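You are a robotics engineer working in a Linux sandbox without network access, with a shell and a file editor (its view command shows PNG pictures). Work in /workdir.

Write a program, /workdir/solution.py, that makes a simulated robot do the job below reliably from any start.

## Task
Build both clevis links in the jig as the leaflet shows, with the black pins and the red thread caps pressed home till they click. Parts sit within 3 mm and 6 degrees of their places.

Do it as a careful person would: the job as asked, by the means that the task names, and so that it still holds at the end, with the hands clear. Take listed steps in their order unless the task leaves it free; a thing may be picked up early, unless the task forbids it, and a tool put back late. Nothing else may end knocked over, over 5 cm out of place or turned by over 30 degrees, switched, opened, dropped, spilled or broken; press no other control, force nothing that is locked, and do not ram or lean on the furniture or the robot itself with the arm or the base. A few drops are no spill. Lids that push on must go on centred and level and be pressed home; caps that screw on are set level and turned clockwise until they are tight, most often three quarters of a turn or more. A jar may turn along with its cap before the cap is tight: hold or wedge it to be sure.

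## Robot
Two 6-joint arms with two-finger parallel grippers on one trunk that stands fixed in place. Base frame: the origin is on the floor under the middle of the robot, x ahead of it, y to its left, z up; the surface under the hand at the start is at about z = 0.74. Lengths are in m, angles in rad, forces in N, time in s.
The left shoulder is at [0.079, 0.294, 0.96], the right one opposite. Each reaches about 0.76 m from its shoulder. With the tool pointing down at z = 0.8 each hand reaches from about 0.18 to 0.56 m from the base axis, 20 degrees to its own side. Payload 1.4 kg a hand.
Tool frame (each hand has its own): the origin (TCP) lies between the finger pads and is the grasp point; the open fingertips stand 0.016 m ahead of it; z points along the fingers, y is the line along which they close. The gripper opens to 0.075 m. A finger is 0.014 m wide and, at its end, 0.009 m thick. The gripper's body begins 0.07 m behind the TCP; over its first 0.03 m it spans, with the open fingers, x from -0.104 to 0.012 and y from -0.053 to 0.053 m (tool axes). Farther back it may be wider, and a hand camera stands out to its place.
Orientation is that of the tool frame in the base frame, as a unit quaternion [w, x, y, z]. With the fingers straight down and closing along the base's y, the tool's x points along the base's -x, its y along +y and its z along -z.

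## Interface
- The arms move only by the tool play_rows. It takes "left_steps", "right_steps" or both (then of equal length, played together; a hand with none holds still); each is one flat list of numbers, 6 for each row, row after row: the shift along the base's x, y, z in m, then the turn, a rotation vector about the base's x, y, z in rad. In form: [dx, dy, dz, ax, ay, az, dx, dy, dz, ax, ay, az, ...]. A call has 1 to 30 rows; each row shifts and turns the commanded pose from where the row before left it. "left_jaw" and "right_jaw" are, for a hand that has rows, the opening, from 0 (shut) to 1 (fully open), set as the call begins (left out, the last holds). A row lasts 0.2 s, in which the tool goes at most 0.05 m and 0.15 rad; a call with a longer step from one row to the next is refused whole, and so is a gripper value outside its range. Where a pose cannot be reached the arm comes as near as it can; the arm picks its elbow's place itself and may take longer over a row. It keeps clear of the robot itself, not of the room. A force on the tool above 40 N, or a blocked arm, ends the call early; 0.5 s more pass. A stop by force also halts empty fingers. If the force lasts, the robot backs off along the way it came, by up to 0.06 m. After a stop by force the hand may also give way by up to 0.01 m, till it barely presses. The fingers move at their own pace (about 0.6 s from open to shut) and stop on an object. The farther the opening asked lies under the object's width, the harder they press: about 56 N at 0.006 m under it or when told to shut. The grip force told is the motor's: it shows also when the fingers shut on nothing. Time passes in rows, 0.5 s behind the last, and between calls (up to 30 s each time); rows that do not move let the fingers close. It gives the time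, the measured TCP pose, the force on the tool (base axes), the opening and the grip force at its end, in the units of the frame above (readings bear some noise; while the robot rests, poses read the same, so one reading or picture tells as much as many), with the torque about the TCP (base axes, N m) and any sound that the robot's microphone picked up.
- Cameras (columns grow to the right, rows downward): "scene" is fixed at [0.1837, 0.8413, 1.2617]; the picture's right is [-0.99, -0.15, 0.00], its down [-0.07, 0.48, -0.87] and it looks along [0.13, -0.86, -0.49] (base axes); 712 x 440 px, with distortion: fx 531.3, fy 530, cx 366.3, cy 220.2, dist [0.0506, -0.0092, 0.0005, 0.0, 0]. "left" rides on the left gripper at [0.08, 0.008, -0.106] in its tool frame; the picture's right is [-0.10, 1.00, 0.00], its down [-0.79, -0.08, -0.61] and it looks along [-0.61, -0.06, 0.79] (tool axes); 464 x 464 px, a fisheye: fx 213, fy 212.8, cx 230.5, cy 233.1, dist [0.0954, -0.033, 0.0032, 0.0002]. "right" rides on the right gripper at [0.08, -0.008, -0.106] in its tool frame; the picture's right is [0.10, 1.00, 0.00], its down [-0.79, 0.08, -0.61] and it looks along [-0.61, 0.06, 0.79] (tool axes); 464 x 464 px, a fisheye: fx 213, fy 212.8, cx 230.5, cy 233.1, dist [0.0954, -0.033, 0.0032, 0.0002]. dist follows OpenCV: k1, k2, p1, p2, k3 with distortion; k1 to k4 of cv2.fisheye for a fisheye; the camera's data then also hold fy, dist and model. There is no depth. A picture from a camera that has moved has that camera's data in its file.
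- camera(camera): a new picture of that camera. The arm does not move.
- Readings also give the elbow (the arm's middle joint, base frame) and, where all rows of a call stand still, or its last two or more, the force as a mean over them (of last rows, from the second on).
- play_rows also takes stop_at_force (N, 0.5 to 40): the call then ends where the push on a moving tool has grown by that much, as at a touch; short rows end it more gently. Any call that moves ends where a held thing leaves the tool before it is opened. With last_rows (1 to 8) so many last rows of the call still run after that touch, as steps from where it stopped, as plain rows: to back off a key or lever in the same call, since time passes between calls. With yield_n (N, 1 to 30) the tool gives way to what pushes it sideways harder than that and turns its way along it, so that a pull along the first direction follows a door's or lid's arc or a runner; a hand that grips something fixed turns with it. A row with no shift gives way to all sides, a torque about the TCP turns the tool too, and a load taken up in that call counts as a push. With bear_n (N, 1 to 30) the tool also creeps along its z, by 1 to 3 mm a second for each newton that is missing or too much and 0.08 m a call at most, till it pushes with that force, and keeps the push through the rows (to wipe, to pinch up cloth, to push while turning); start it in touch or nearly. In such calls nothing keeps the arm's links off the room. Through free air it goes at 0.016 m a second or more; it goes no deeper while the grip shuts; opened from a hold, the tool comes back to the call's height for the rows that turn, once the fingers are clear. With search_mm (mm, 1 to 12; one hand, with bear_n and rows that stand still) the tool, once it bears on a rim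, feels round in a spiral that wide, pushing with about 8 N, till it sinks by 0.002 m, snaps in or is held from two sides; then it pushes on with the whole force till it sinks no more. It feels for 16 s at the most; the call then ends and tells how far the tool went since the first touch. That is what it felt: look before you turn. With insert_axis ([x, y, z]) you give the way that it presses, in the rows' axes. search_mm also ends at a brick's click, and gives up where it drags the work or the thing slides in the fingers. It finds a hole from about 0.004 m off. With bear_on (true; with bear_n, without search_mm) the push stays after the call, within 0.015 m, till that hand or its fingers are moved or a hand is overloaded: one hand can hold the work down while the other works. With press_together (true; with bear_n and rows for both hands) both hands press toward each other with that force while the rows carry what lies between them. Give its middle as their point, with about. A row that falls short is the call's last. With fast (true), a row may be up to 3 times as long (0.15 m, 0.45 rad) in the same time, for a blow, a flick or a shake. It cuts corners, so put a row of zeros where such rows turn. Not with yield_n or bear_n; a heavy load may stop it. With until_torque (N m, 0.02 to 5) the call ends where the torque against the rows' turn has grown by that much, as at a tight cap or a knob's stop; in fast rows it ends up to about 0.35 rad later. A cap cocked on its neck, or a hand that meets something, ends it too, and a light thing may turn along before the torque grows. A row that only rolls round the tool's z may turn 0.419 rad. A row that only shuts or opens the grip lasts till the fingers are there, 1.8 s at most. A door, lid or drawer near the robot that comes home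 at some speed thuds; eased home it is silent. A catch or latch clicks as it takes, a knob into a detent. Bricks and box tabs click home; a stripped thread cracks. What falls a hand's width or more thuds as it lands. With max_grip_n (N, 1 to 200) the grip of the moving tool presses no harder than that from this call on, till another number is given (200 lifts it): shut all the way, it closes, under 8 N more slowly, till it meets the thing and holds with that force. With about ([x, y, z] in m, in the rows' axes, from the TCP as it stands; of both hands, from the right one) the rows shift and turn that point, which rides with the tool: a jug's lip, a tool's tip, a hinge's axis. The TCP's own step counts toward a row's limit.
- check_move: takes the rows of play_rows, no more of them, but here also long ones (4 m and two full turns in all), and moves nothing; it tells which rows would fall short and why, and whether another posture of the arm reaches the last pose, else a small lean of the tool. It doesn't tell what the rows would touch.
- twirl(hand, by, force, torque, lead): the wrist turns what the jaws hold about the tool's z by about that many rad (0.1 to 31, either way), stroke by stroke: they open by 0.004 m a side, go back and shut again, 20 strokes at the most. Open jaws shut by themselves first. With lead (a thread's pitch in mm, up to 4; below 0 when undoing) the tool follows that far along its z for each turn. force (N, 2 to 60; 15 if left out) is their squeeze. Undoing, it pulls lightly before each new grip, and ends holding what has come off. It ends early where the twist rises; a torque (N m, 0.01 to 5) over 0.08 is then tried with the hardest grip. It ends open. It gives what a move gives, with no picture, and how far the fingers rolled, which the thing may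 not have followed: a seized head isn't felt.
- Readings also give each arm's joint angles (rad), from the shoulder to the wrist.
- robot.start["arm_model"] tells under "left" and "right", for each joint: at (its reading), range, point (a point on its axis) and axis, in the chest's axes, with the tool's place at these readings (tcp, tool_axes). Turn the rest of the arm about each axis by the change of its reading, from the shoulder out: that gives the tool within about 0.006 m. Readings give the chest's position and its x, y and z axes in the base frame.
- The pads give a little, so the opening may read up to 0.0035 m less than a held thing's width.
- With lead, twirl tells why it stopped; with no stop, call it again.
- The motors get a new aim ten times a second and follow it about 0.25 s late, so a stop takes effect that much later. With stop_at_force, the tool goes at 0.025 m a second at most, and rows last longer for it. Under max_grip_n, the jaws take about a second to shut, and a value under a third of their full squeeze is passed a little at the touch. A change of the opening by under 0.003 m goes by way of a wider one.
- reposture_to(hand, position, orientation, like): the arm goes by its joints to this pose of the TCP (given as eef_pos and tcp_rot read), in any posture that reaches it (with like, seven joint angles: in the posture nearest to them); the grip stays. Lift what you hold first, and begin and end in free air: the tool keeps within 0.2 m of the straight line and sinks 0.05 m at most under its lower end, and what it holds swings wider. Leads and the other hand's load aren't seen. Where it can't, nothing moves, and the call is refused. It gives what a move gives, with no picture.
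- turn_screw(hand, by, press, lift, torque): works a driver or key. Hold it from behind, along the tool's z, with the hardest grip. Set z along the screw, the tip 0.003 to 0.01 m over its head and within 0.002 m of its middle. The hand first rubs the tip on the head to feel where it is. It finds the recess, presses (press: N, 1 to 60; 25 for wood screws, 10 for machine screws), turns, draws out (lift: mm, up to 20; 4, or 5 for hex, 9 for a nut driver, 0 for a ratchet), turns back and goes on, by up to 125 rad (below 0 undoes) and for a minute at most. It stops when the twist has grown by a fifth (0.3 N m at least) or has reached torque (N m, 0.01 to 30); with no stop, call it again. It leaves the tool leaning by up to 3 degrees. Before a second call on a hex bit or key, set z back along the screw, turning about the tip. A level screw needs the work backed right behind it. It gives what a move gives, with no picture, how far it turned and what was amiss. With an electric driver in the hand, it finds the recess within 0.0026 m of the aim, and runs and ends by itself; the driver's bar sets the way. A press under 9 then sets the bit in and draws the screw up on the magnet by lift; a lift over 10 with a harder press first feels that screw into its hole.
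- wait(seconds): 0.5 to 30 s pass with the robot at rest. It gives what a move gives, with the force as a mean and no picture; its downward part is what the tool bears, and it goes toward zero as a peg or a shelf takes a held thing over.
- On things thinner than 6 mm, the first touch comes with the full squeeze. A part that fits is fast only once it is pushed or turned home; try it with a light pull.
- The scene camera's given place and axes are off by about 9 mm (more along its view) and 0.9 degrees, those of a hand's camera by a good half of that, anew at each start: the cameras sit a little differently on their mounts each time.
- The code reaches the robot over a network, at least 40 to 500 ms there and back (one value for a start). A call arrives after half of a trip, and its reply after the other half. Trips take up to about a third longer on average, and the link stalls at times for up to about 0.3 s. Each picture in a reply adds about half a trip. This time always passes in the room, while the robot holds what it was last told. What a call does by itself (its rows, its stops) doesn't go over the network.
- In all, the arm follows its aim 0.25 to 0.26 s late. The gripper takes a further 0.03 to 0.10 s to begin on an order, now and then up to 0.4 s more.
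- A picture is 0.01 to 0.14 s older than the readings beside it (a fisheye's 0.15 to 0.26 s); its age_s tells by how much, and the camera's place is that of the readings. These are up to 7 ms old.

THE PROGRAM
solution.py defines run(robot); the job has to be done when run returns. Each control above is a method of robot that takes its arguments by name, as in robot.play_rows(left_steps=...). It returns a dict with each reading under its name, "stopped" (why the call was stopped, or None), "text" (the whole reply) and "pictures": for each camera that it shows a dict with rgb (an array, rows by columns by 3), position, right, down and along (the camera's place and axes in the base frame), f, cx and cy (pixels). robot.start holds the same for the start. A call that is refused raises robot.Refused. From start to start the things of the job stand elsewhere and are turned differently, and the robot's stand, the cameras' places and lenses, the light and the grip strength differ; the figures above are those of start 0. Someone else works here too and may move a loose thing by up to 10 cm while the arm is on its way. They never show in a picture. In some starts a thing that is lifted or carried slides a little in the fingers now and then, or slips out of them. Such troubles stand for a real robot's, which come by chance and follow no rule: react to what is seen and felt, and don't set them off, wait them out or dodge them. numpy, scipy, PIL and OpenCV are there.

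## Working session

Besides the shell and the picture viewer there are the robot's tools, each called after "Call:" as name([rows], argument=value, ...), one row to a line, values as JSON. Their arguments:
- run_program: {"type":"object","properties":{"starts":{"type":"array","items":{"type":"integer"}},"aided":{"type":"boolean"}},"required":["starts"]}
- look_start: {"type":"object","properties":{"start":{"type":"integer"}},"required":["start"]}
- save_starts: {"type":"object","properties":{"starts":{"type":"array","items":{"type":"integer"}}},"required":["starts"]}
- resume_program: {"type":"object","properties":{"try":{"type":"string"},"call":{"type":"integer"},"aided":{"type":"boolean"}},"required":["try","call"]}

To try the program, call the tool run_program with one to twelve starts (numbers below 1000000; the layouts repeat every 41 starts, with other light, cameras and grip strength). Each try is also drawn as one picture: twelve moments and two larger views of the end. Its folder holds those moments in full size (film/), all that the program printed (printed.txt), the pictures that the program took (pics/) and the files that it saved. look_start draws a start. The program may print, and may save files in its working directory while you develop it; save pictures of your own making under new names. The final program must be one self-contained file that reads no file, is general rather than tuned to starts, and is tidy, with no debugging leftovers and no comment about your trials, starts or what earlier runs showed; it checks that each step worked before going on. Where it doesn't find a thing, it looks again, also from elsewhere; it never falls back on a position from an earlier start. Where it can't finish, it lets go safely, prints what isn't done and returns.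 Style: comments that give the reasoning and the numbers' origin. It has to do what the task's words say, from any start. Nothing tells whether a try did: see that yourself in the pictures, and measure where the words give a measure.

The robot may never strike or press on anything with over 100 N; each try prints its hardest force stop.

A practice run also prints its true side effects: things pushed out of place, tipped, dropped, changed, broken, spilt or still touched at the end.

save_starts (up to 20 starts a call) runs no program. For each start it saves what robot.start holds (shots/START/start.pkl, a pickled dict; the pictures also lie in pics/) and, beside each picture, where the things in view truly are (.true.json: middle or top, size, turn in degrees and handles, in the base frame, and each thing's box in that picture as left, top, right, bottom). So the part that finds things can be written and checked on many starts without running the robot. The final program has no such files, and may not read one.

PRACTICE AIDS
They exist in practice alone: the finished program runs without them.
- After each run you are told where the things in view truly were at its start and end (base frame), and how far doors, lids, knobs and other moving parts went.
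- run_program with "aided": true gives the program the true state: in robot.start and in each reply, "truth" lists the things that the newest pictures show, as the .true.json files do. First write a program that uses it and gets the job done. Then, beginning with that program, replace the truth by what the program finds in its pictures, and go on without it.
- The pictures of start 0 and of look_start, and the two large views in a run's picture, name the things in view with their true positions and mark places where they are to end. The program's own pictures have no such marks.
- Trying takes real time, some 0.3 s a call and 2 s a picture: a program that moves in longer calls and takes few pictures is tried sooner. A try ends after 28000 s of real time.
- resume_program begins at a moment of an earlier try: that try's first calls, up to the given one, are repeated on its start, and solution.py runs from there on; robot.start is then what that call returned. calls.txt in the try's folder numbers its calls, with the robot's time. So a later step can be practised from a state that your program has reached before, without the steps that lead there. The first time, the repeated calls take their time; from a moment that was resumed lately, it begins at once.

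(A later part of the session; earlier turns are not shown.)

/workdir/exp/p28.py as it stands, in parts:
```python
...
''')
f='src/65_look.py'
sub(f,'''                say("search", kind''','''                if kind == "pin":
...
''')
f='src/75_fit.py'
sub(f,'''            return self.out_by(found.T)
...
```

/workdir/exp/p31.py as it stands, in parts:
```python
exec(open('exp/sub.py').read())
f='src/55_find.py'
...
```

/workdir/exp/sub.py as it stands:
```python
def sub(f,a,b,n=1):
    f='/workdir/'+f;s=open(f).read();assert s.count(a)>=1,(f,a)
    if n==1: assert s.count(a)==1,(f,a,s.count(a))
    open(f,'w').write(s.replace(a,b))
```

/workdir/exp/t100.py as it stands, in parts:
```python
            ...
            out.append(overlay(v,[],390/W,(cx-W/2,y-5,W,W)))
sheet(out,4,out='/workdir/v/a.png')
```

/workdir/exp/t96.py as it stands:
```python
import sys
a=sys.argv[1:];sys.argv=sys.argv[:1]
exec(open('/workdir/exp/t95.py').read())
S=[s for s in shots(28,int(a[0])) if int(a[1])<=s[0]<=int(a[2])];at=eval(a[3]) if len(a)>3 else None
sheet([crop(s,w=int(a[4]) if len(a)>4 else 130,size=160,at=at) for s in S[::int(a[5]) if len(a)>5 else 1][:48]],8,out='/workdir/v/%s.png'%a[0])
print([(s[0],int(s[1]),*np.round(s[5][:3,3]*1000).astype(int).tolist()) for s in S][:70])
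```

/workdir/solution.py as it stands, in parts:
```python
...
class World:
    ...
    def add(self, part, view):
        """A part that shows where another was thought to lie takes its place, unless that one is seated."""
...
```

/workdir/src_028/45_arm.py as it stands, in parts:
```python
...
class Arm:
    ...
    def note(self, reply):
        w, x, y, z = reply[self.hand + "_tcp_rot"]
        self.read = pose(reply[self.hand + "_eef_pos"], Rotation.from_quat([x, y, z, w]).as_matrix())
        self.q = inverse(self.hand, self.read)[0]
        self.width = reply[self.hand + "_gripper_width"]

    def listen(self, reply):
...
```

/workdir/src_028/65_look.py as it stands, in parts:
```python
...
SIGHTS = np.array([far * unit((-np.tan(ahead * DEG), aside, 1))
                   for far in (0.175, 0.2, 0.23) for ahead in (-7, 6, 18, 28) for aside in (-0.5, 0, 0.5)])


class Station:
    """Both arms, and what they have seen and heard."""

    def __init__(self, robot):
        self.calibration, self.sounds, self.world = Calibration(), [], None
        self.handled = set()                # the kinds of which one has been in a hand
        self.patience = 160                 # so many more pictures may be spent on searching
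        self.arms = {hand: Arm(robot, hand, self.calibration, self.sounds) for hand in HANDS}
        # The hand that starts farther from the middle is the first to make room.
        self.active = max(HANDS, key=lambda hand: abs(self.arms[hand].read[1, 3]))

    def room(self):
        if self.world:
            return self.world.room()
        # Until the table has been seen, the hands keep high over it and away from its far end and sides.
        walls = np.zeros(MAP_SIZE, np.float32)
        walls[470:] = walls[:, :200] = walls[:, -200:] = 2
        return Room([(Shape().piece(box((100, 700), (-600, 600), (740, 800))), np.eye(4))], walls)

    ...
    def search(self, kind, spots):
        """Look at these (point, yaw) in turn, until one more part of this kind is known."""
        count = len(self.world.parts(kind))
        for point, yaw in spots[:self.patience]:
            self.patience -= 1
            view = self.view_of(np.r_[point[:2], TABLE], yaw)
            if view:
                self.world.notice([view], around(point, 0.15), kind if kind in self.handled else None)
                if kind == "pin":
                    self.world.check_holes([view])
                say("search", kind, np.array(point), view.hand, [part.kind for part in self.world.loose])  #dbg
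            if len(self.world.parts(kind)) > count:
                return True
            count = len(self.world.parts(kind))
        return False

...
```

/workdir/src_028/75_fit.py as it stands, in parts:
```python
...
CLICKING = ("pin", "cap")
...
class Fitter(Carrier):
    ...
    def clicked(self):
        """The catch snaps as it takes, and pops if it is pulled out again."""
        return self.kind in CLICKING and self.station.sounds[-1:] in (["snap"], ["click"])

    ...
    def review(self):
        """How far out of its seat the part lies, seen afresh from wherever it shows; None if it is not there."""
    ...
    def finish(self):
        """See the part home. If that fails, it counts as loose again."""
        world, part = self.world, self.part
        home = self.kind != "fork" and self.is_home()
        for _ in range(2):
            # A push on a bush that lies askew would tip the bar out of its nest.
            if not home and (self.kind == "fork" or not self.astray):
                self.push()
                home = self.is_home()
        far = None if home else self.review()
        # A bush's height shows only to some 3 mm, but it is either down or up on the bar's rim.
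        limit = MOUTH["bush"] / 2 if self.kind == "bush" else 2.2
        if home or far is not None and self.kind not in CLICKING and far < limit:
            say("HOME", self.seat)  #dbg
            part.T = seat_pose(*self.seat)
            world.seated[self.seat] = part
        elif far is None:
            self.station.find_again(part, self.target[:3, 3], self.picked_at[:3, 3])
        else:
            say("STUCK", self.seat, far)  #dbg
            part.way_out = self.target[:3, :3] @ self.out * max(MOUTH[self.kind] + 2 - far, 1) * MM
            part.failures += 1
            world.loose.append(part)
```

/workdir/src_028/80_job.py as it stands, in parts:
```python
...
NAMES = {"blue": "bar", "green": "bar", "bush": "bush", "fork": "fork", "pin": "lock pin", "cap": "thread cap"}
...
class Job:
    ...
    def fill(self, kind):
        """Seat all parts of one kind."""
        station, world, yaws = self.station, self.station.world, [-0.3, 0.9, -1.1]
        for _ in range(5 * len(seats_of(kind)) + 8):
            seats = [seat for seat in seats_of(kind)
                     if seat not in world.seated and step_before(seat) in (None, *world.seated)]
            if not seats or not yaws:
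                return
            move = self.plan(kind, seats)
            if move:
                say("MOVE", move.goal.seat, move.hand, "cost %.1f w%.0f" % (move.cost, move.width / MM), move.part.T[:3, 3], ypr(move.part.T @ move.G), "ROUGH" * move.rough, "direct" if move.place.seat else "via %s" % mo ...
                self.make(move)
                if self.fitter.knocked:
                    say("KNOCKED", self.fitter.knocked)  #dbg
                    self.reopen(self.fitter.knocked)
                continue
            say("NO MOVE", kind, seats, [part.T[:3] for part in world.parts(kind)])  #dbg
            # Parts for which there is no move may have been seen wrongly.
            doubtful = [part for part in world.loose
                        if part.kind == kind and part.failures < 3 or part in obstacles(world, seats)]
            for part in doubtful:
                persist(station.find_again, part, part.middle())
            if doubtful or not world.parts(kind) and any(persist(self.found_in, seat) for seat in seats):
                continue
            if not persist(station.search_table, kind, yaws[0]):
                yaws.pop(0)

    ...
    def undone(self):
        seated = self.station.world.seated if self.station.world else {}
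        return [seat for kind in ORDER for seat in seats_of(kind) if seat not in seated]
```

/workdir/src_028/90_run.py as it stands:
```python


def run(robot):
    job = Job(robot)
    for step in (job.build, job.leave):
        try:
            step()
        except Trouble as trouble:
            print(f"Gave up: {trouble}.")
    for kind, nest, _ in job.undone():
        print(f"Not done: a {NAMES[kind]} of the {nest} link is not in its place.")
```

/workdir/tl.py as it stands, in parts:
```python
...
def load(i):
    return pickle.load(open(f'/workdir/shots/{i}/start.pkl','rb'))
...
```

```bash
cd /workdir; python3 - <<'E'
exec(open('exp/sub.py').read())
sub('src/45_arm.py','''        self.width = reply[self.hand + "_gripper_width"]
''','''        self.width, self.time = reply[self.hand + "_gripper_width"], reply["time"]
''')
sub('src/65_look.py','''                   for far in (0.175, 0.2, 0.23) for ahead in (-7, 6, 18, 28) for aside in (-0.5, 0, 0.5)])
''','''                   for far in (0.175, 0.2, 0.23) for ahead in (-7, 6, 18, 28) for aside in (-0.5, 0, 0.5)])
# Each of the 18 parts takes about 70 s. When nearly twice that has passed, more attempts would only put
# at risk what has been built.
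TIME_ALLOWED = 2400
''')
sub('src/65_look.py','''        self.patience = 160 ''','''        self.silent = set()                 # the seats in which a pin or a cap was all the way in without a click
        self.patience = 160 ''')
sub('src/65_look.py','''    def room(self):
        if self.world:''','''    def late(self):
        return max(arm.time for arm in self.arms.values()) > TIME_ALLOWED

    def room(self):
        if self.world:''')
sub('src/65_look.py','''        for point, yaw in spots[:self.patience]:
''','''        for point, yaw in spots[:self.patience]:
            if self.late():
                break
''')
sub('src/75_fit.py','''        far = None if home else self.review()
''','''        far = None if home else self.review()
        if home:
            silent.discard(self.seat)
        elif far is not None and self.kind in CLICKING and abs(far) < 5:
            # In, but without a click: it is drawn out and fitted once more, and after that left in its place.
            home = self.seat in silent
            silent.add(self.seat)
''')
sub('src/75_fit.py','''        world, part = self.world, self.part
        home = self.kind''','''        world, part, silent = self.world, self.part, self.station.silent
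        home = self.kind''')
sub('src/80_job.py','''            if not seats or not yaws:
''','''            if not seats or not yaws or station.late():
''')
sub('src/90_run.py','''    for kind, nest, _ in job.undone():
        print(f"Not done: a {NAMES[kind]} of the {nest} link is not in its place.")''','''    for kind, nest, _ in job.undone():
        print(f"Not done: a {NAMES[kind]} of the {nest} link is not home in its place.")
    for kind, nest, _ in job.station.silent.difference(job.undone()):
        print(f"Not done: a {NAMES[kind]} of the {nest} link is in its place, but has not clicked.")''')
E
./final.sh; python3 exp/lint.py; diff final_028.txt solution.py; OMP_NUM_THREADS=1 python3 - <<'E'
import pickle,types
ns={};exec(open('/workdir/solution.py').read(),ns)
class R:
    Refused=Exception;start=pickle.load(open('/workdir/shots/0/start.pkl','rb'))
job=ns['Job'](R());s=job.station;print(s.late(),s.arms['left'].time)
F=ns['Fitter'];np=ns['np']
s.world=types.SimpleNamespace(seated={},loose=[])
for far,click in ((0.5,False),(0.5,False),(12,False),(0,True)):
    f=F.__new__(F);f.station,f.world,f.kind,f.seat=s,s.world,'pin',('pin','blue',1);f.part=ns['Part']('pin',np.eye(4));f.astray=False;f.target=np.eye(4);f.out=np.eye(3)[2]
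    f.push=lambda:None;f.review=lambda:far;s.sounds[:]=['snap']*click;s.world.seated.clear();s.world.loose.clear();f.finish();print(far,click,list(s.world.seated),len(s.world.loose),s.silent)
s.arms['right'].time=2500;print(s.late(),job.fill('pin'),s.silent.difference(job.undone()))
E
cp -r src src_031; cp solution.py final_031.txt
```

```text
2717 solution.py
unused globals {'run'}
unused attrs set()
unused methods set()
786c786
<         self.width = reply[self.hand + "_gripper_width"]
---
>         self.width, self.time = reply[self.hand + "_gripper_width"], reply["time"]
1886a1887,1889
> # Each of the 18 parts takes about 70 s. When nearly twice that has passed, more attempts would only put
> # at risk what has been built.
> TIME_ALLOWED = 2400
1894a1898
>         self.silent = set()                 # the seats in which a pin or a cap was all the way in without a click
1899a1904,1906
>     def late(self):
>         return max(arm.time for arm in self.arms.values()) > TIME_ALLOWED
> 
1985a1993,1994
>             if self.late():
>                 break
2492c2501
<         world, part = self.world, self.part
---
>         world, part, silent = self.world, self.part, self.station.silent
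2499a2509,2514
>         if home:
>             silent.discard(self.seat)
>         elif far is not None and self.kind in CLICKING and abs(far) < 5:
>             # In, but without a click: it is drawn out and fitted once more, and after that left in its place.
>             home = self.seat in silent
>             silent.add(self.seat)
2654c2669
<             if not seats or not yaws:
---
>             if not seats or not yaws or station.late():
2700c2715,2717
<         print(f"Not done: a {NAMES[kind]} of the {nest} link is not in its place.")
---
>         print(f"Not done: a {NAMES[kind]} of the {nest} link is not home in its place.")
>     for kind, nest, _ in job.station.silent.difference(job.undone()):
>         print(f"Not done: a {NAMES[kind]} of the {nest} link is in its place, but has not clicked.")
False 0.0
0.5 False [] 1 {('pin', 'blue', 1)}
0.5 False [('pin', 'blue', 1)] 0 {('pin', 'blue', 1)}
12 False [] 1 {('pin', 'blue', 1)}
0 True [('pin', 'blue', 1)] 0 set()
True None set()
```

Call:
run_program(starts=[212,213,214,215,216,217,218,219,220,221])

```text
start 212: the program ran to its end; ended at 1403 s after 717 calls; force stops 1, the hardest at 40 N; side effects: none; picture: runs/031_start212/film.png
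truly, at the start (base frame, m): blue link bar middle [0.5, -0.053, 0.745], turned -87.0 degrees; bronze bush middle [0.373, -0.239, 0.745], turned -162.0 degrees; steel clevis fork middle [0.251, 0.204, 0.752], turned 99.0 degrees; bronze bush middle [0.484, -0.391, 0.745], turned -144.0 degrees; steel clevis fork middle [0.487, 0.121, 0.752], turned 76.0 degrees; green link bar middle [0.555, 0.222, 0.745], turned -93.0 degrees; bronze bush middle [0.548, 0.083, 0.745], turned 111.0 degrees; steel clevis fork middle [0.311, 0.278, 0.752], turned 79.0 degrees; bronze bush middle [0.53, -0.36, 0.745], turned 52.0 degrees; steel clevis fork middle [0.42, 0.311, 0.752], turned 55.0 degrees; black lock pin middle [0.321, -0.37, 0.761], turned -62.0 degrees; red thread cap middle [0.487, -0.18, 0.754], turned -90.0 degrees; black lock pin middle [0.301, -0.186, 0.761], turned -24.0 degrees; red thread cap middle [0.487, -0.22, 0.754], turned -90.0 degrees; black lock pin middle [0.563, 0.002, 0.761], turned 105.0 degrees; red thread cap middle [0.487, -0.26, 0.754], turned -90.0 degrees
truly, at the end (base frame, m): blue link bar middle [0.385, 0.0, 0.763], turned -90.0 degrees; steel clevis fork middle [0.305, 0.071, 0.764], turned 90.0 degrees; steel clevis fork middle [0.385, 0.082, 0.764], turned 88.0 degrees; green link bar middle [0.305, 0.0, 0.763], turned 90.0 degrees; steel clevis fork middle [0.305, -0.071, 0.764], turned -86.0 degrees; bronze bush middle [0.305, -0.048, 0.764], turned 90.0 degrees; steel clevis fork middle [0.385, -0.083, 0.764], turned -88.0 degrees; black lock pin middle [0.385, -0.06, 0.768], turned -152.0 degrees; red thread cap middle [0.386, -0.111, 0.764], turned 1.0 degrees; black lock pin middle [0.305, 0.048, 0.768], turned 66.0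 degrees; red thread cap middle [0.305, 0.099, 0.764], turned 179.0 degrees; black lock pin middle [0.385, 0.06, 0.768], turned -15.0 degrees; red thread cap middle [0.306, -0.1, 0.764], turned 1.0 degrees; black lock pin middle [0.305, -0.048, 0.768], turned 115.0 degrees; red thread cap middle [0.386, 0.11, 0.764], turned 178.0 degrees; wooden pin board middle [0.515, -0.241, 0.755], turned -90.0 degrees

start 213: the program ran to its end; ended at 1289 s after 634 calls; force stops 1, the hardest at 40 N; side effects: none; picture: runs/031_start213/film.png
truly, at the start (base frame, m): blue link bar middle [0.252, -0.092, 0.745], turned -43.0 degrees; bronze bush middle [0.484, -0.011, 0.745], turned -100.0 degrees; steel clevis fork middle [0.265, 0.357, 0.752], turned 101.0 degrees; bronze bush middle [0.379, -0.13, 0.745], turned -15.0 degrees; steel clevis fork middle [0.442, 0.225, 0.752], turned 62.0 degrees; green link bar middle [0.475, 0.36, 0.745], turned -84.0 degrees; bronze bush middle [0.563, 0.072, 0.745], turned 45.0 degrees; steel clevis fork middle [0.363, 0.317, 0.752], turned 102.0 degrees; bronze bush middle [0.463, -0.306, 0.745], turned -145.0 degrees; steel clevis fork middle [0.365, 0.41, 0.752], turned 94.0 degrees; black lock pin middle [0.543, -0.252, 0.761], turned 46.0 degrees; red thread cap middle [0.457, -0.068, 0.754], turned -92.0 degrees; black lock pin middle [0.498, 0.051, 0.761], turned 49.0 degrees; red thread cap middle [0.455, -0.108, 0.754], turned -92.0 degrees; black lock pin middle [0.37, -0.31, 0.761], turned 141.0 degrees; red thread cap middle [0.453, -0.148, 0.754], turned -92.0 degrees
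truly, at the end (base frame, m): blue link bar middle [0.335, 0.1, 0.763], turned -90.0 degrees; steel clevis fork middle [0.335, 0.017, 0.764], turned -88.0 degrees; steel clevis fork middle [0.255, 0.029, 0.764], turned -89.0 degrees; green link bar middle [0.255, 0.1, 0.763], turned 90.0 degrees; steel clevis fork middle [0.255, 0.172, 0.764], turned 90.0 degrees; steel clevis fork middle [0.335, 0.182, 0.764], turned 90.0 degrees; black lock pin middle [0.335, 0.04, 0.768], turned -45.0 degrees; red thread cap middle [0.255, 0.2, 0.764], turned 180.0 degrees; black lock pin middle [0.335, 0.16, 0.768], turned 135.0 degrees; red thread cap middle [0.336, -0.011, 0.764], turned 2.0 degrees; black lock pin middle [0.255, 0.148, 0.768], turned 0.0 degrees; red thread cap middle [0.255, 0.001, 0.764], turned 1.0 degrees; black lock pin middle [0.255, 0.052, 0.768], turned -163.0 degrees; red thread cap middle [0.335, 0.211, 0.764], turned 180.0 degrees; wooden pin board middle [0.482, -0.13, 0.755], turned -92.0 degrees

start 214: the program ran to its end; ended at 1238 s after 658 calls; force stops 0; side effects: none; picture: runs/031_start214/film.png
truly, at the start (base frame, m): blue link bar middle [0.488, 0.147, 0.745], turned 90.0 degrees; bronze bush middle [0.535, 0.2, 0.745], turned 75.0 degrees; steel clevis fork middle [0.321, 0.334, 0.752], turned 75.0 degrees; bronze bush middle [0.531, -0.338, 0.745], turned 72.0 degrees; steel clevis fork middle [0.397, 0.362, 0.752], turned 89.0 degrees; green link bar middle [0.578, 0.029, 0.745], turned -125.0 degrees; bronze bush middle [0.467, 0.004, 0.745], turned -45.0 degrees; steel clevis fork middle [0.461, 0.308, 0.752], turned 101.0 degrees; bronze bush middle [0.285, -0.215, 0.745], turned 14.0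 degrees; steel clevis fork middle [0.547, 0.289, 0.752], turned 101.0 degrees; black lock pin middle [0.521, -0.01, 0.761], turned 76.0 degrees; red thread cap middle [0.487, -0.08, 0.754], turned -90.0 degrees; black lock pin middle [0.491, -0.265, 0.761], turned -125.0 degrees; red thread cap middle [0.487, -0.12, 0.754], turned -90.0 degrees; black lock pin middle [0.412, -0.258, 0.761], turned 15.0 degrees; red thread cap middle [0.487, -0.16, 0.754], turned -90.0 degrees
truly, at the end (base frame, m): blue link bar middle [0.385, 0.1, 0.763], turned 90.0 degrees; steel clevis fork middle [0.306, 0.17, 0.764], turned 93.0 degrees; steel clevis fork middle [0.305, 0.029, 0.764], turned -90.0 degrees; green link bar middle [0.305, 0.1, 0.763], turned -90.0 degrees; steel clevis fork middle [0.385, 0.017, 0.764], turned -89.0 degrees; steel clevis fork middle [0.385, 0.182, 0.764], turned 89.0 degrees; black lock pin middle [0.385, 0.16, 0.768], turned 166.0 degrees; red thread cap middle [0.386, 0.21, 0.764], turned 178.0 degrees; black lock pin middle [0.385, 0.04, 0.768], turned 144.0 degrees; red thread cap middle [0.385, -0.012, 0.764], turned 1.0 degrees; black lock pin middle [0.305, 0.052, 0.768], turned -75.0 degrees; red thread cap middle [0.305, 0.001, 0.764], turned 0.0 degrees; black lock pin middle [0.305, 0.148, 0.768], turned -107.0 degrees; red thread cap middle [0.306, 0.199, 0.764], turned 179.0 degrees

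start 215: the program ran to its end; ended at 1404 s after 726 calls; force stops 1, the hardest at 40 N; side effects: none; picture: runs/031_start215/film.png
truly, at the start (base frame, m): blue link bar middle [0.523, 0.08, 0.745], turned -68.0 degrees; bronze bush middle [0.51, -0.025, 0.745], turned -101.0 degrees; steel clevis fork middle [0.353, 0.302, 0.752], turned 107.0 degrees; bronze bush middle [0.299, -0.298, 0.745], turned -66.0 degrees; steel clevis fork middle [0.412, 0.302, 0.752], turned 88.0 degrees; green link bar middle [0.666, 0.039, 0.745], turned -88.0 degrees; bronze bush middle [0.742, -0.164, 0.745], turned 27.0 degrees; steel clevis fork middle [0.501, 0.325, 0.752], turned 108.0 degrees; bronze bush middle [0.568, -0.357, 0.745], turned 19.0 degrees; steel clevis fork middle [0.516, 0.215, 0.752], turned 85.0 degrees; black lock pin middle [0.556, 0.281, 0.761], turned 134.0 degrees; red thread cap middle [0.497, -0.133, 0.754], turned -84.0 degrees; black lock pin middle [0.56, 0.014, 0.761], turned 90.0 degrees; red thread cap middle [0.501, -0.173, 0.754], turned -84.0 degrees; black lock pin middle [0.63, -0.12, 0.761], turned 52.0 degrees; red thread cap middle [0.506, -0.213, 0.754], turned -84.0 degrees
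truly, at the end (base frame, m): blue link bar middle [0.435, 0.05, 0.763], turned -90.0 degrees; steel clevis fork middle [0.435, 0.133, 0.764], turned 90.0 degrees; steel clevis fork middle [0.435, -0.033, 0.764], turned -90.0 degrees; green link bar middle [0.355, 0.05, 0.763], turned -90.0 degrees; steel clevis fork middle [0.355, -0.021, 0.764], turned -91.0 degrees; steel clevis fork middle [0.355, 0.12, 0.764], turned 89.0 degrees; black lock pin middle [0.435, 0.11, 0.768], turned -137.0 degrees; red thread cap middle [0.356, 0.149, 0.764], turned 179.0 degrees; black lock pin middle [0.355, 0.002, 0.768], turned 119.0 degrees; red thread cap middle [0.435, -0.061, 0.764], turned -1.0 degrees; black lock pin middle [0.435, -0.01, 0.768], turned 47.0 degrees; red thread cap middle [0.355, -0.05, 0.764], turned 0.0 degrees; black lock pin middle [0.355, 0.098, 0.768], turned 90.0 degrees; red thread cap middle [0.435, 0.161, 0.764], turned -180.0 degrees; wooden pin board middle [0.531, -0.19, 0.755], turned -84.0 degrees

start 216: the program ran to its end; ended at 1138 s after 677 calls; force stops 0; side effects: none; picture: runs/031_start216/film.png
truly, at the start (base frame, m): blue link bar middle [0.368, 0.163, 0.745], turned -39.0 degrees; bronze bush middle [0.186, -0.116, 0.745], turned 149.0 degrees; steel clevis fork middle [0.213, 0.294, 0.752], turned 90.0 degrees; bronze bush middle [0.232, -0.335, 0.745], turned 99.0 degrees; steel clevis fork middle [0.259, 0.269, 0.752], turned 96.0 degrees; green link bar middle [0.492, 0.096, 0.745], turned -98.0 degrees; bronze bush middle [0.418, 0.008, 0.745], turned -117.0 degrees; steel clevis fork middle [0.328, 0.289, 0.752], turned 105.0 degrees; bronze bush middle [0.489, -0.33, 0.745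], turned -82.0 degrees; steel clevis fork middle [0.499, 0.23, 0.752], turned 60.0 degrees; black lock pin middle [0.324, 0.078, 0.761], turned 63.0 degrees; red thread cap middle [0.368, -0.095, 0.754], turned -77.0 degrees; black lock pin middle [0.368, -0.012, 0.761], turned -17.0 degrees; red thread cap middle [0.377, -0.134, 0.754], turned -77.0 degrees; black lock pin middle [0.365, 0.03, 0.761], turned -96.0 degrees; red thread cap middle [0.386, -0.173, 0.754], turned -77.0 degrees
truly, at the end (base frame, m): blue link bar middle [0.285, 0.05, 0.763], turned -90.0 degrees; steel clevis fork middle [0.285, -0.033, 0.764], turned -88.0 degrees; steel clevis fork middle [0.206, 0.121, 0.764], turned 90.0 degrees; green link bar middle [0.205, 0.05, 0.763], turned -90.0 degrees; steel clevis fork middle [0.285, 0.133, 0.764], turned 90.0 degrees; steel clevis fork middle [0.205, -0.021, 0.764], turned -90.0 degrees; black lock pin middle [0.285, -0.01, 0.768], turned 62.0 degrees; red thread cap middle [0.206, 0.149, 0.764], turned 179.0 degrees; black lock pin middle [0.205, 0.098, 0.768], turned 72.0 degrees; red thread cap middle [0.286, 0.161, 0.764], turned 180.0 degrees; black lock pin middle [0.205, 0.002, 0.768], turned -7.0 degrees; red thread cap middle [0.205, -0.05, 0.764], turned 0.0 degrees; black lock pin middle [0.285, 0.11, 0.768], turned -150.0 degrees; red thread cap middle [0.286, -0.061, 0.764], turned 2.0 degrees; wooden pin board middle [0.409, -0.147, 0.755], turned -77.0 degrees

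start 217: the program ran to its end; ended at 1349 s after 699 calls; force stops 0; side effects: none; picture: runs/031_start217/film.png
truly, at the start (base frame, m): blue link bar middle [0.409, -0.112, 0.745], turned -118.0 degrees; bronze bush middle [0.192, -0.123, 0.745], turned -82.0 degrees; steel clevis fork middle [0.269, 0.184, 0.752], turned 78.0 degrees; bronze bush middle [0.21, -0.286, 0.745], turned -51.0 degrees; steel clevis fork middle [0.336, 0.17, 0.752], turned 102.0 degrees; green link bar middle [0.433, 0.08, 0.745], turned 132.0 degrees; bronze bush middle [0.515, -0.422, 0.745], turned 80.0 degrees; steel clevis fork middle [0.418, 0.197, 0.752], turned 81.0 degrees; bronze bush middle [0.357, -0.347, 0.745], turned 170.0 degrees; steel clevis fork middle [0.474, 0.237, 0.752], turned 95.0 degrees; black lock pin middle [0.257, -0.283, 0.761], turned -85.0 degrees; red thread cap middle [0.413, -0.223, 0.754], turned -90.0 degrees; black lock pin middle [0.509, -0.347, 0.75], turned 91.0 degrees; red thread cap middle [0.413, -0.263, 0.754], turned -90.0 degrees; black lock pin middle [0.242, -0.405, 0.761], turned 12.0 degrees; red thread cap middle [0.413, -0.303, 0.754], turned -90.0 degrees
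truly, at the end (base frame, m): blue link bar middle [0.335, -0.05, 0.763], turned -90.0 degrees; bronze bush middle [0.335, -0.11, 0.764], turned -127.0 degrees; steel clevis fork middle [0.335, 0.032, 0.764], turned 86.0 degrees; steel clevis fork middle [0.255, 0.021, 0.764], turned 90.0 degrees; green link bar middle [0.255, -0.05, 0.763], turned 90.0 degrees; steel clevis fork middle [0.335, -0.133, 0.764], turned -90.0 degrees; bronze bush middle [0.255, -0.098, 0.764], turned 80.0 degrees; steel clevis fork middle [0.254, -0.121, 0.764], turned -96.0 degrees; black lock pin middle [0.255, -0.002, 0.768], turned -154.0 degrees; red thread cap middle [0.335, -0.162, 0.764], turned 0.0 degrees; black lock pin middle [0.335, 0.01, 0.768], turned -131.0 degrees; red thread cap middle [0.335, 0.06, 0.764], turned -180.0 degrees; black lock pin middle [0.255, -0.098, 0.768], turned 35.0 degrees; red thread cap middle [0.254, -0.149, 0.763], turned 0.0 degrees; black lock pin middle [0.335, -0.11, 0.768], turned 90.0 degrees; red thread cap middle [0.255, 0.049, 0.764], turned 179.0 degrees

start 218: the program ran to its end; ended at 2244 s after 1078 calls; force stops 0; side effects: none; picture: runs/031_start218/film.png
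truly, at the start (base frame, m): blue link bar middle [0.47, -0.018, 0.745], turned -87.0 degrees; bronze bush middle [0.533, -0.061, 0.745], turned -164.0 degrees; steel clevis fork middle [0.281, 0.304, 0.752], turned 78.0 degrees; bronze bush middle [0.636, -0.118, 0.745], turned 72.0 degrees; steel clevis fork middle [0.336, 0.314, 0.752], turned 92.0 degrees; green link bar middle [0.622, 0.293, 0.745], turned 101.0 degrees; bronze bush middle [0.532, 0.019, 0.745], turned -39.0 degrees; steel clevis fork middle [0.452, 0.333, 0.752], turned 92.0 degrees; bronze bush middle [0.396, -0.123, 0.745], turned -69.0 degrees; steel clevis fork middle [0.523, 0.22, 0.752], turned 94.0 degrees; black lock pin middle [0.427, -0.187, 0.761], turned 156.0 degrees; red thread cap middle [0.488, -0.138, 0.754], turned -92.0 degrees; black lock pin middle [0.368, -0.175, 0.761], turned -15.0 degrees; red thread cap middle [0.487, -0.178, 0.754], turned -92.0 degrees; black lock pin middle [0.328, -0.168, 0.761], turned 157.0 degrees; red thread cap middle [0.485, -0.218, 0.754], turned -92.0 degrees
truly, at the end (base frame, m): blue link bar middle [0.385, 0.05, 0.763], turned -90.0 degrees; steel clevis fork middle [0.385, 0.132, 0.764], turned 90.0 degrees; steel clevis fork middle [0.385, -0.033, 0.764], turned 90.0 degrees; green link bar middle [0.305, 0.05, 0.763], turned -90.0 degrees; steel clevis fork middle [0.305, 0.12, 0.764], turned 90.0 degrees; steel clevis fork middle [0.305, -0.021, 0.764], turned 91.0 degrees; black lock pin middle [0.305, 0.002, 0.768], turned -165.0 degrees; red thread cap middle [0.385, 0.161, 0.764], turned -180.0 degrees; black lock pin middle [0.305, 0.098, 0.768], turned 145.0 degrees; red thread cap middle [0.385, -0.061, 0.764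], turned 0.0 degrees; black lock pin middle [0.385, -0.01, 0.768], turned 116.0 degrees; red thread cap middle [0.306, -0.05, 0.764], turned 1.0 degrees; black lock pin middle [0.385, 0.11, 0.768], turned -12.0 degrees; red thread cap middle [0.305, 0.149, 0.764], turned -179.0 degrees; wooden pin board middle [0.514, -0.199, 0.755], turned -92.0 degrees

start 219: the program ran to its end; ended at 1638 s after 744 calls; force stops 0; side effects: none; picture: runs/031_start219/film.png
truly, at the start (base frame, m): blue link bar middle [0.354, 0.059, 0.745], turned -88.0 degrees; bronze bush middle [0.194, -0.175, 0.745], turned -2.0 degrees; steel clevis fork middle [0.183, 0.327, 0.752], turned 120.0 degrees; bronze bush middle [0.56, -0.227, 0.745], turned -19.0 degrees; steel clevis fork middle [0.296, 0.261, 0.752], turned 98.0 degrees; green link bar middle [0.463, 0.056, 0.745], turned 80.0 degrees; bronze bush middle [0.318, -0.331, 0.745], turned 149.0 degrees; steel clevis fork middle [0.366, 0.313, 0.752], turned 100.0 degrees; bronze bush middle [0.488, -0.324, 0.745], turned 177.0 degrees; steel clevis fork middle [0.296, 0.377, 0.752], turned 54.0 degrees; black lock pin middle [0.321, -0.223, 0.761], turned 140.0 degrees; red thread cap middle [0.387, -0.13, 0.754], turned -90.0 degrees; black lock pin middle [0.248, -0.129, 0.761], turned 111.0 degrees; red thread cap middle [0.387, -0.17, 0.754], turned -90.0 degrees; black lock pin middle [0.427, -0.073, 0.761], turned -52.0 degrees; red thread cap middle [0.387, -0.21, 0.754], turned -90.0 degrees
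truly, at the end (base frame, m): blue link bar middle [0.285, 0.05, 0.763], turned -90.0 degrees; steel clevis fork middle [0.285, -0.033, 0.764], turned -90.0 degrees; steel clevis fork middle [0.285, 0.132, 0.764], turned 92.0 degrees; green link bar middle [0.205, 0.05, 0.763], turned 90.0 degrees; steel clevis fork middle [0.205, 0.121, 0.764], turned 90.0 degrees; steel clevis fork middle [0.205, -0.022, 0.764], turned -91.0 degrees; black lock pin middle [0.285, -0.01, 0.768], turned 69.0 degrees; red thread cap middle [0.204, 0.149, 0.764], turned -180.0 degrees; black lock pin middle [0.205, 0.002, 0.768], turned -138.0 degrees; red thread cap middle [0.285, 0.16, 0.764], turned -180.0 degrees; black lock pin middle [0.205, 0.098, 0.768], turned 58.0 degrees; red thread cap middle [0.285, -0.061, 0.764], turned 0.0 degrees; black lock pin middle [0.285, 0.11, 0.768], turned 152.0 degrees; red thread cap middle [0.204, -0.05, 0.764], turned -2.0 degrees; wooden pin board middle [0.415, -0.191, 0.755], turned -90.0 degrees

start 220: the program ran to its end; ended at 1538 s after 738 calls; force stops 0; side effects: none; picture: runs/031_start220/film.png
truly, at the start (base frame, m): blue link bar middle [0.486, 0.024, 0.745], turned -137.0 degrees; bronze bush middle [0.397, -0.179, 0.745], turned 52.0 degrees; steel clevis fork middle [0.334, 0.242, 0.752], turned 86.0 degrees; bronze bush middle [0.279, -0.18, 0.745], turned 41.0 degrees; steel clevis fork middle [0.39, 0.241, 0.752], turned 80.0 degrees; green link bar middle [0.505, 0.124, 0.745], turned -1.0 degrees; bronze bush middle [0.475, -0.084, 0.745], turned 120.0 degrees; steel clevis fork middle [0.454, 0.25, 0.752], turned 90.0 degrees; bronze bush middle [0.393, -0.299, 0.745],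 turned -59.0 degrees; steel clevis fork middle [0.625, 0.15, 0.752], turned 122.0 degrees; black lock pin middle [0.454, -0.414, 0.761], turned -34.0 degrees; red thread cap middle [0.459, -0.186, 0.754], turned -93.0 degrees; black lock pin middle [0.349, -0.204, 0.761], turned -89.0 degrees; red thread cap middle [0.457, -0.226, 0.754], turned -93.0 degrees; black lock pin middle [0.593, 0.043, 0.761], turned 139.0 degrees; red thread cap middle [0.455, -0.266, 0.754], turned -93.0 degrees
truly, at the end (base frame, m): blue link bar middle [0.385, 0.0, 0.763], turned -90.0 degrees; steel clevis fork middle [0.385, 0.082, 0.764], turned 89.0 degrees; steel clevis fork middle [0.305, -0.072, 0.764], turned -90.0 degrees; green link bar middle [0.305, 0.0, 0.763], turned -90.0 degrees; steel clevis fork middle [0.305, 0.07, 0.764], turned 91.0 degrees; steel clevis fork middle [0.386, -0.083, 0.764], turned -89.0 degrees; black lock pin middle [0.305, -0.048, 0.768], turned -54.0 degrees; red thread cap middle [0.386, 0.11, 0.764], turned 179.0 degrees; black lock pin middle [0.305, 0.048, 0.768], turned 141.0 degrees; red thread cap middle [0.386, -0.112, 0.764], turned 1.0 degrees; black lock pin middle [0.385, 0.06, 0.768], turned -11.0 degrees; red thread cap middle [0.304, 0.099, 0.764], turned -178.0 degrees; black lock pin middle [0.385, -0.06, 0.768], turned 92.0 degrees; red thread cap middle [0.305, -0.1, 0.764], turned 0.0 degrees; green plug middle [0.327, 0.54, 0.747], turned -90.0 degrees; wooden pin board middle [0.484, -0.244, 0.755], turned -94.0 degrees

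start 221: the program ran to its end; ended at 1221 s after 709 calls; force stops 0; side effects: none; picture: runs/031_start221/film.png
truly, at the start (base frame, m): blue link bar middle [0.523, -0.013, 0.745], turned -74.0 degrees; bronze bush middle [0.37, -0.229, 0.745], turned -146.0 degrees; steel clevis fork middle [0.297, 0.275, 0.752], turned 107.0 degrees; bronze bush middle [0.429, -0.308, 0.745], turned 76.0 degrees; steel clevis fork middle [0.365, 0.197, 0.752], turned 92.0 degrees; green link bar middle [0.547, 0.325, 0.745], turned 121.0 degrees; bronze bush middle [0.601, 0.034, 0.745], turned 78.0 degrees; steel clevis fork middle [0.449, 0.239, 0.752], turned 82.0 degrees; bronze bush middle [0.378, -0.297, 0.745], turned -74.0 degrees; steel clevis fork middle [0.462, 0.133, 0.752], turned 93.0 degrees; black lock pin middle [0.44, 0.007, 0.761], turned 177.0 degrees; red thread cap middle [0.51, -0.134, 0.754], turned -95.0 degrees; black lock pin middle [0.504, -0.237, 0.754], turned 56.0 degrees; red thread cap middle [0.506, -0.174, 0.754], turned -95.0 degrees; black lock pin middle [0.454, -0.06, 0.761], turned -113.0 degrees; red thread cap middle [0.503, -0.214, 0.754], turned -95.0 degrees
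truly, at the end (base frame, m): blue link bar middle [0.385, 0.0, 0.763], turned -90.0 degrees; steel clevis fork middle [0.385, 0.082, 0.764], turned 94.0 degrees; steel clevis fork middle [0.305, -0.071, 0.764], turned -91.0 degrees; green link bar middle [0.305, 0.0, 0.763], turned 90.0 degrees; steel clevis fork middle [0.385, -0.083, 0.764], turned -90.0 degrees; steel clevis fork middle [0.305, 0.071, 0.764], turned 94.0 degrees; black lock pin middle [0.305, 0.048, 0.768], turned -13.0 degrees; red thread cap middle [0.385, -0.111, 0.764], turned 0.0 degrees; black lock pin middle [0.385, -0.06, 0.768], turned 109.0 degrees; red thread cap middle [0.304, -0.099, 0.764], turned -2.0 degrees; black lock pin middle [0.305, -0.048, 0.768], turned -114.0 degrees; red thread cap middle [0.304, 0.099, 0.764], turned -179.0 degrees; black lock pin middle [0.385, 0.06, 0.768], turned -130.0 degrees; red thread cap middle [0.384, 0.11, 0.764], turned 2.0 degrees; green plug middle [0.327, 0.54, 0.747], turned -90.0 degrees; green plug middle [0.327, 0.59, 0.747], turned -90.0 degrees
```

```bash
cd /workdir; export OMP_NUM_THREADS=1; cmp solution.py final_031.txt && echo same; for s in $(seq 212 221); do echo "$s printed: $(cat runs/031_start$s/printed.txt)"; done; grep -v "play_rows$\|camera$" runs/031_start21[235]/calls.txt | head; python3 - <<'E'
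import glob,cv2,numpy as np
ims=[]
for s in range(212,222):
    f=sorted(glob.glob(f'/workdir/runs/031_start{s}/film/*.png'))[-1];im=cv2.imread(f);H,W=im.shape[:2]
    im=cv2.resize(im[int(.33*H):int(.92*H),int(.2*W):int(.75*W)],(500,330),interpolation=cv2.INTER_CUBIC);cv2.putText(im,str(s),(5,20),0,.7,(0,255,255),2);ims.append(im)
ims+=[0*ims[0]]*2
cv2.imwrite('/workdir/v/a.png',np.vstack([np.hstack(ims[i:i+4]) for i in (0,4,8)]))
E
sed -i 's/shots(28,/shots(31,/' exp/t95.py exp/t96.py; for s in 212 213 215 218 219 220; do echo "== $s"; python3 exp/t95.py $s 60 2400 | tr '|' '\n' | awk 'NF>3{printf "%s %s %s%s; ",$1,$2,$3,$4}' | cut -c1-2600; echo; done
```

```text
same
212 printed: 
213 printed: 
214 printed: 
215 printed: 
216 printed: 
217 printed: 
218 printed: 
219 printed: 
220 printed: 
221 printed: 
== 212
33 80s r420,32,812; 36 86s r501,-58,790; 44 99s r383,0,790; 61 130s l470,321,812; 64 135s l562,222,792; 75 157s l315,9,791; 91 187s l545,202,817; 94 191s l548,92,788; 103 208s l576,90,818; 106 219s r457,-319,819; 109 223s r370,-238,795; 117 238s r306,23,795; 137 273s r421,-440,814; 140 279s r529,-357,791; 150 298s r303,-29,792; 164 319s r589,-365,820; 167 324s r485,-388,794; 177 344s r386,36,792; 194 375s l636,128,844; 197 379s l541,85,797; 211 407s l393,-31,795; 231 439s l276,110,818; 234 448s l254,208,796; 242 460s l310,117,782; 256 485s l309,153,791; 266 506s l333,361,814; 269 512s l306,269,794; 277 528s l321,-101,778; 294 560s r303,-147,788; 307 590s l392,42,829; 310 595s l496,118,799; 318 609s l389,130,782; 332 634s l387,162,790; 342 656s l463,376,831; 345 661s l407,298,790; 353 677s l398,-116,783; 370 708s r384,-161,788; 380 729s r540,-224,839; 383 734s r434,-167,821; 393 755s r306,-65,829; 411 785s r406,-217,823; 414 790s r299,-186,822; 422 806s r307,62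,831; 444 844s r416,-314,822; 447 848s r319,-366,821; 454 862s r384,-78,829; 472 891s r569,-159,827; 475 895s r565,-20,814; 485 920s r381,76,827; 522 993s r558,-323,812; 525 998s r470,-257,795; 537 1020s r305,-133,777; 551 1045s r572,-256,824; 554 1050s r476,-181,799; 570 1080s r386,-141,778; 590 1143s r595,-249,834; 593 1148s r483,-219,802; 603 1167s r375,-214,770; 610 1183s r382,-100,820; 613 1187s r376,-214,790; 623 1206s r306,126,779; 654 1287s r485,-199,819; 657 1292s r489,-301,799; 665 1307s r473,51,773; 673 1323s l400,-31,818; 676 1328s l474,69,793; 686 1345s l387,146,776; 

== 213
32 76s l297,-182,838; 35 82s l277,-106,792; 42 94s l259,-86,825; 44 102s l373,-97,811; 47 107s l277,-107,793; 55 122s l335,72,791; 67 146s l465,459,809; 70 151s l476,361,789; 79 170s l254,102,790; 92 197s r346,24,821; 95 204s r474,-4,800; 105 226s r252,138,803; 119 252s r560,-375,812; 122 256s r465,-307,796; 130 272s r249,89,799; 146 301s r324,8,820; 149 306s r372,-122,797; 157 321s r330,73,798; 182 368s l587,-12,845; 185 373s l555,82,793; 195 393s l335,140,793; 215 428s l486,314,817; 218 433s l440,224,793; 226 451s l257,-11,782; 242 480s l257,-41,795; 252 503s l383,217,815; 255 508s l362,313,793; 265 527s l252,211,780; 275 546s l255,248,792; 285 570s l364,528,825; 288 575s l366,407,795; 296 590s l331,226,779; 306 609s l336,258,789; 316 632s l244,451,818; 319 641s l264,353,795; 330 665s l336,-21,777; 342 688s l336,-54,793; 352 711s l511,239,823; 355 716s l483,112,823; 364 736s l257,39,830; 381 769s r334,-194,824; 384 774s r364,-312,824; 391 790s r253,175,835; 413 830s r548,-128,847; 416 835s r541,-245,824; 425 855s r334,32,837; 448 900s l372,25,823; 451 905s l497,54,821; 459 922s l336,178,828; 476 956s r544,-141,847; 479 962s r437,-138,803; 493 990s r246,-20,783; 514 1032s l536,-5,844;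 517 1037s l436,-64,795; 529 1061s l256,235,777; 552 1105s r541,-184,826; 555 1110s r440,-99,805; 563 1126s r327,-33,783; 583 1189s r448,-79,823; 586 1194s r445,-190,802; 594 1212s r422,6,779; 602 1228s l465,130,816; 605 1234s l424,7,791; 615 1253s l331,241,778; 

== 215
32 78s l492,-24,826; 35 82s l516,87,787; 49 106s l451,49,825; 51 115s l435,-43,811; 53 119s l584,77,834; 56 124s l478,14,793; 64 136s l429,-8,793; 78 162s l603,-20,848; 81 168s l645,115,782; 92 190s l571,88,819; 94 201s l632,-19,867; 97 208s l655,114,780; 107 225s l345,108,790; 121 248s l370,49,827; 124 257s r371,12,819; 126 265s r500,-12,831; 128 273s r355,-186,812; 131 279s r300,-294,795; 139 293s r346,92,797; 160 330s r522,-440,820; 163 334s r569,-364,797; 175 357s r349,36,801; 199 393s r544,-140,823; 202 398s r504,-10,800; 216 425s r436,28,808; 248 485s r690,-88,882; 250 494s r725,-167,918; 253 498s r717,-168,794; 260 511s r628,-222,806; 262 524s r727,-169,911; 267 538s r721,-172,793; 277 557s r362,244,786; 285 572s l486,314,815; 288 577s l377,228,795; 298 596s l428,91,792; 312 618s l503,114,818; 315 622s l512,215,795; 323 635s l347,163,780; 333 652s l354,194,791; 343 675s l476,440,826; 346 680s l505,327,796; 355 699s l348,-60,781; 367 719s l354,-94,793; 377 741s l379,205,816; 380 748s l349,300,794; 390 765s l427,174,776; 400 782s l434,209,790; 412 808s l415,388,832; 415 813s l411,291,793; 424 830s l428,-70,781; 435 851s r433,-103,786; 447 875s r435,-73,793; 449 881s r398,-20,819; 452 886s r430,-130,824; 460 904s r348,126,834; 476 929s r561,-117,833; 479 934s r558,4,823; 487 948s r359,-6,839; 510 990s l525,173,822; 513 994s l553,285,819; 520 1008s l432,125,831; 541 1045s r516,-6,828; 544 1051s r608,-99,817; 554 1069s r420,-6,825; 588 1136s r579,-276,818; 591 1141s r498,-209,804; 605 1166s r353,-65,783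; 626 1204s l525,-51,862; 629 1208s l457,-132,790; 637 1224s l349,192,778; 652 1250s r577,-234,813; 655 1255s r489,-167,803; 667 1277s r435,-84,781; 681 1327s r618,-286,835; 684 1332s r513,-249,801; 692 1346s r515,-2,783; 700 1361s l485,-90,819; 703 1366s l507,7,790; 711 1379s l430,195,774; 

== 218
32 71s r388,81,814; 35 75s r466,-7,795; 45 91s r381,63,793; 66 126s l495,404,814; 69 132s l623,309,803; 71 136s l641,294,839; 73 143s l637,394,848; 76 147s l612,335,796; 90 175s l566,74,780; 97 184s l517,74,824; 99 190s l599,144,824; 102 194s l482,84,787; 112 212s l298,43,790; 128 238s l463,-4,829; 131 242s l390,-132,804; 139 258s l295,44,800; 159 290s l550,140,824; 162 294s l529,17,803; 174 316s l300,2,795; 193 345s r536,-180,822; 196 349s r534,-58,801; 208 370s r380,95,802; 228 401s r546,-124,812; 231 406s r618,-100,794; 242 428s r382,13,803; 269 468s l526,345,822; 272 472s l525,218,800; 281 488s l285,-94,782; 297 514s l294,-117,795; 303 521s l316,-19,832; 307 528s l306,-38,835; 311 541s l435,104,824; 313 549s l532,223,830; 315 560s l453,202,826; 318 564s l460,328,800; 328 581s l299,135,781; 338 597s l307,184,792; 350 622s l328,454,824; 353 626s l338,321,800; 362 643s l280,-92,786; 376 667s l292,-128,788; 382 675s l315,-16,829; 386 683s l305,-37,834; 390 698s l324,145,830; 392 713s l346,323,829; 394 726s l296,-18,831; 398 755s l304,441,823; 401 759s l285,315,799; 411 779s l280,-92,788; 430 814s l302,303,824; 432 831s l308,441,821; 435 836s l283,319,798; 445 856s l280,-91,788; 459 879s l291,-127,789; 465 887s l313,-17,828; 473 912s l299,143,830; 475 928s l290,318,831; 478 947s r303,-37,844; 480 965s r304,6,829; 493 1034s l637,384,834; 495 1044s l465,390,823; 497 1051s l312,392,829; 499 1069s l233,453,834; 501 1082s l636,207,842; 503 1086s l463,211,828; 505 1096s l309,207,831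; 507 1108s l232,153,835; 509 1122s l642,57,864; 511 1126s l457,59,826; 516 1145s l491,168,799; 526 1162s l288,-91,784; 542 1187s l296,-120,801; 556 1228s l412,-77,820; 559 1232s l334,-63,815; 567 1246s l428,266,768; 574 1256s l411,234,832; 576 1264s l506,214,818; 579 1269s l415,243,801; 589 1286s l367,-96,788; 609 1318s l431,237,833; 611 1329s l540,209,832; 613 1332s l420,235,867; 615 1344s l447,240,836; 619 1362s l518,127,828; 621 1368s l397,233,864; 623 1380s l449,239,838; 627 1398s l550,296,828; 630 1404s l444,239,798; 645 1428s l326,243,830; 647 1442s l423,215,822; 650 1447s l319,241,801; 658 1460s l376,-98,788; 674 1485s l378,-134,801; 687 1508s l378,-106,801; 689 1512s l442,238,829; 693 1523s l637,384,842; 695 1529s l461,385,828; 697 1533s l304,388,827; 699 1544s l230,442,831; 701 1555s l643,208,847; 703 1558s l463,215,829; 705 1568s l307,209,829; 707 1580s l236,156,832; 709 1592s l652,56,873; 711 1596s l463,56,833; 713 1614s l552,157,826; 716 1619s l479,57,798; 726 1636s l425,256,775; 733 1645s l406,235,829; 735 1651s l496,209,822; 738 1656s l403,236,796; 750 1678s l379,165,7

== 219
32 83s r274,160,817; 35 88s r351,69,794; 43 103s r279,60,790; 57 132s r401,68,890; 60 140s r468,-9,786; 69 158s r446,62,823; 75 179s l450,114,787; 83 194s l202,98,786; 101 228s r391,-238,818; 104 232s r321,-323,793; 114 252s r199,34,797; 135 289s r509,-87,825; 138 294s r554,-208,797; 150 321s r202,79,799; 171 358s r589,-354,827; 174 365s r488,-322,796; 182 380s r279,98,796; 202 416s r311,-192,818; 205 421s r198,-170,796; 215 440s r283,18,797; 234 476s l289,403,819; 237 484s l372,341,788; 245 498s l206,186,779; 268 545s l314,149,820; 271 550s l294,256,795; 279 563s l283,167,780; 289 582s l287,205,790; 299 604s l397,429,825; 302 611s l291,409,792; 310 629s l201,-98,779; 335 697s l348,-81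,828; 338 702s l245,-137,829; 345 716s l420,-3,802; 353 731s r280,-353,809; 355 738s r301,-382,824; 357 744s r460,-382,823; 359 750s r638,-385,835; 361 760s r235,-169,830; 363 772s r306,-217,825; 365 777s r462,-220,823; 367 781s r642,-223,832; 369 792s r205,19,835; 372 809s r304,-64,824; 374 815s r461,-68,824; 376 820s r529,-129,814; 378 832s r204,162,836; 381 852s r329,22,807; 383 866s r478,69,833; 386 876s l535,168,810; 388 886s l242,173,830; 391 900s l309,389,807; 394 914s l206,300,789; 407 939s l373,237,825; 409 962s l448,175,821; 412 966s l357,227,796; 429 1002s l448,342,823; 432 1008s l390,240,796; 442 1031s l282,-86,784; 456 1058s l284,-120,796; 470 1093s l321,-65,830; 473 1098s l411,-12,828; 481 1117s l206,-24,832; 503 1159s l293,-69,814; 506 1165s l417,-88,826; 516 1186s l205,108,830; 536 1222s r428,-191,823; 539 1228s r318,-219,821; 548 1248s r281,-19,831; 566 1280s r531,-395,824; 569 1286s r405,-410,821; 578 1308s r279,140,833; 600 1352s r475,-250,838; 603 1357s r374,-247,803; 613 1378s r205,-71,777; 638 1426s l472,-51,814; 641 1431s l373,-131,811; 649 1446s l210,175,778; 667 1480s r476,-205,840; 670 1484s r369,-207,801; 682 1508s r283,-86,778; 700 1545s l251,-182,863; 704 1552s l369,-181,812; 727 1606s l285,190,780; 

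== 220
33 86s l411,-51,813; 36 90s l484,14,793; 44 105s l383,-10,790; 56 126s l584,166,813; 59 131s l505,120,789; 69 151s l304,-8,794; 79 170s l378,-84,824; 82 175s l279,-183,798; 94 202s l302,15,803; 111 233s r484,-283,819; 114 238s r395,-174,795; 124 257s r297,-15,795; 144 290s r478,-183,817; 147 296s r392,-295,795; 157 315s r379,57,799; 175 346s r473,-76,825; 177 353s r343,-25,817; 180 359s r472,-67,801; 190 378s r384,-24,796; 211 416s l454,137,817; 214 420s l454,243,796; 222 434s l304,102,782; 234 457s l305,143,789; 244 478s l416,336,816; 247 484s l388,233,795; 257 506s l299,-121,785; 273 535s l304,-156,802; 283 558s l331,130,821; 286 564s l335,237,795; 296 582s l385,118,781; 306 600s l388,155,788; 317 641s r375,-83,825; 320 646s r351,-194,824; 328 663s r478,-48,800; 336 677s l666,133,859; 338 696s l582,54,870; 341 704s l619,160,794; 355 733s l362,-216,781; 363 749s r418,-302,815; 366 755s r365,-204,795; 376 776s r384,-110,783; 388 798s r385,-150,790; 398 820s r399,54,830; 401 825s r476,-48,824; 409 843s r297,76,833; 429 879s r531,-427,822; 432 884s r453,-416,823; 441 904s r301,-55,831; 457 932s r512,-332,809; 460 937s r644,-281,822; 469 960s r687,-268,859; 472 973s l455,-49,837; 475 979s l571,23,822; 485 1003s l387,78,824; 522 1101s r577,-93,825; 525 1105s r627,-214,802; 533 1121s r469,-59,806; 540 1133s r398,54,827; 543 1138s r488,-43,825; 553 1161s r385,-67,832; 575 1202s r542,-305,842; 578 1207s r440,-301,802; 592 1235s r303,-121,780; 612 1270s r545,-220,842; 615 1275s r442,-219,803; 633 1312s r384,-134,778; 653 1349s l494,-121,872; 656 1354s l417,-187,799; 666 1374s l388,145,771; 687 1442s r565,-207,821; 690 1447s r453,-257,800; 700 1467s r377,-210,773; 707 1482s r380,-88,822; 710 1487s r381,-206,796; 718 1502s r294,145,786; 
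```

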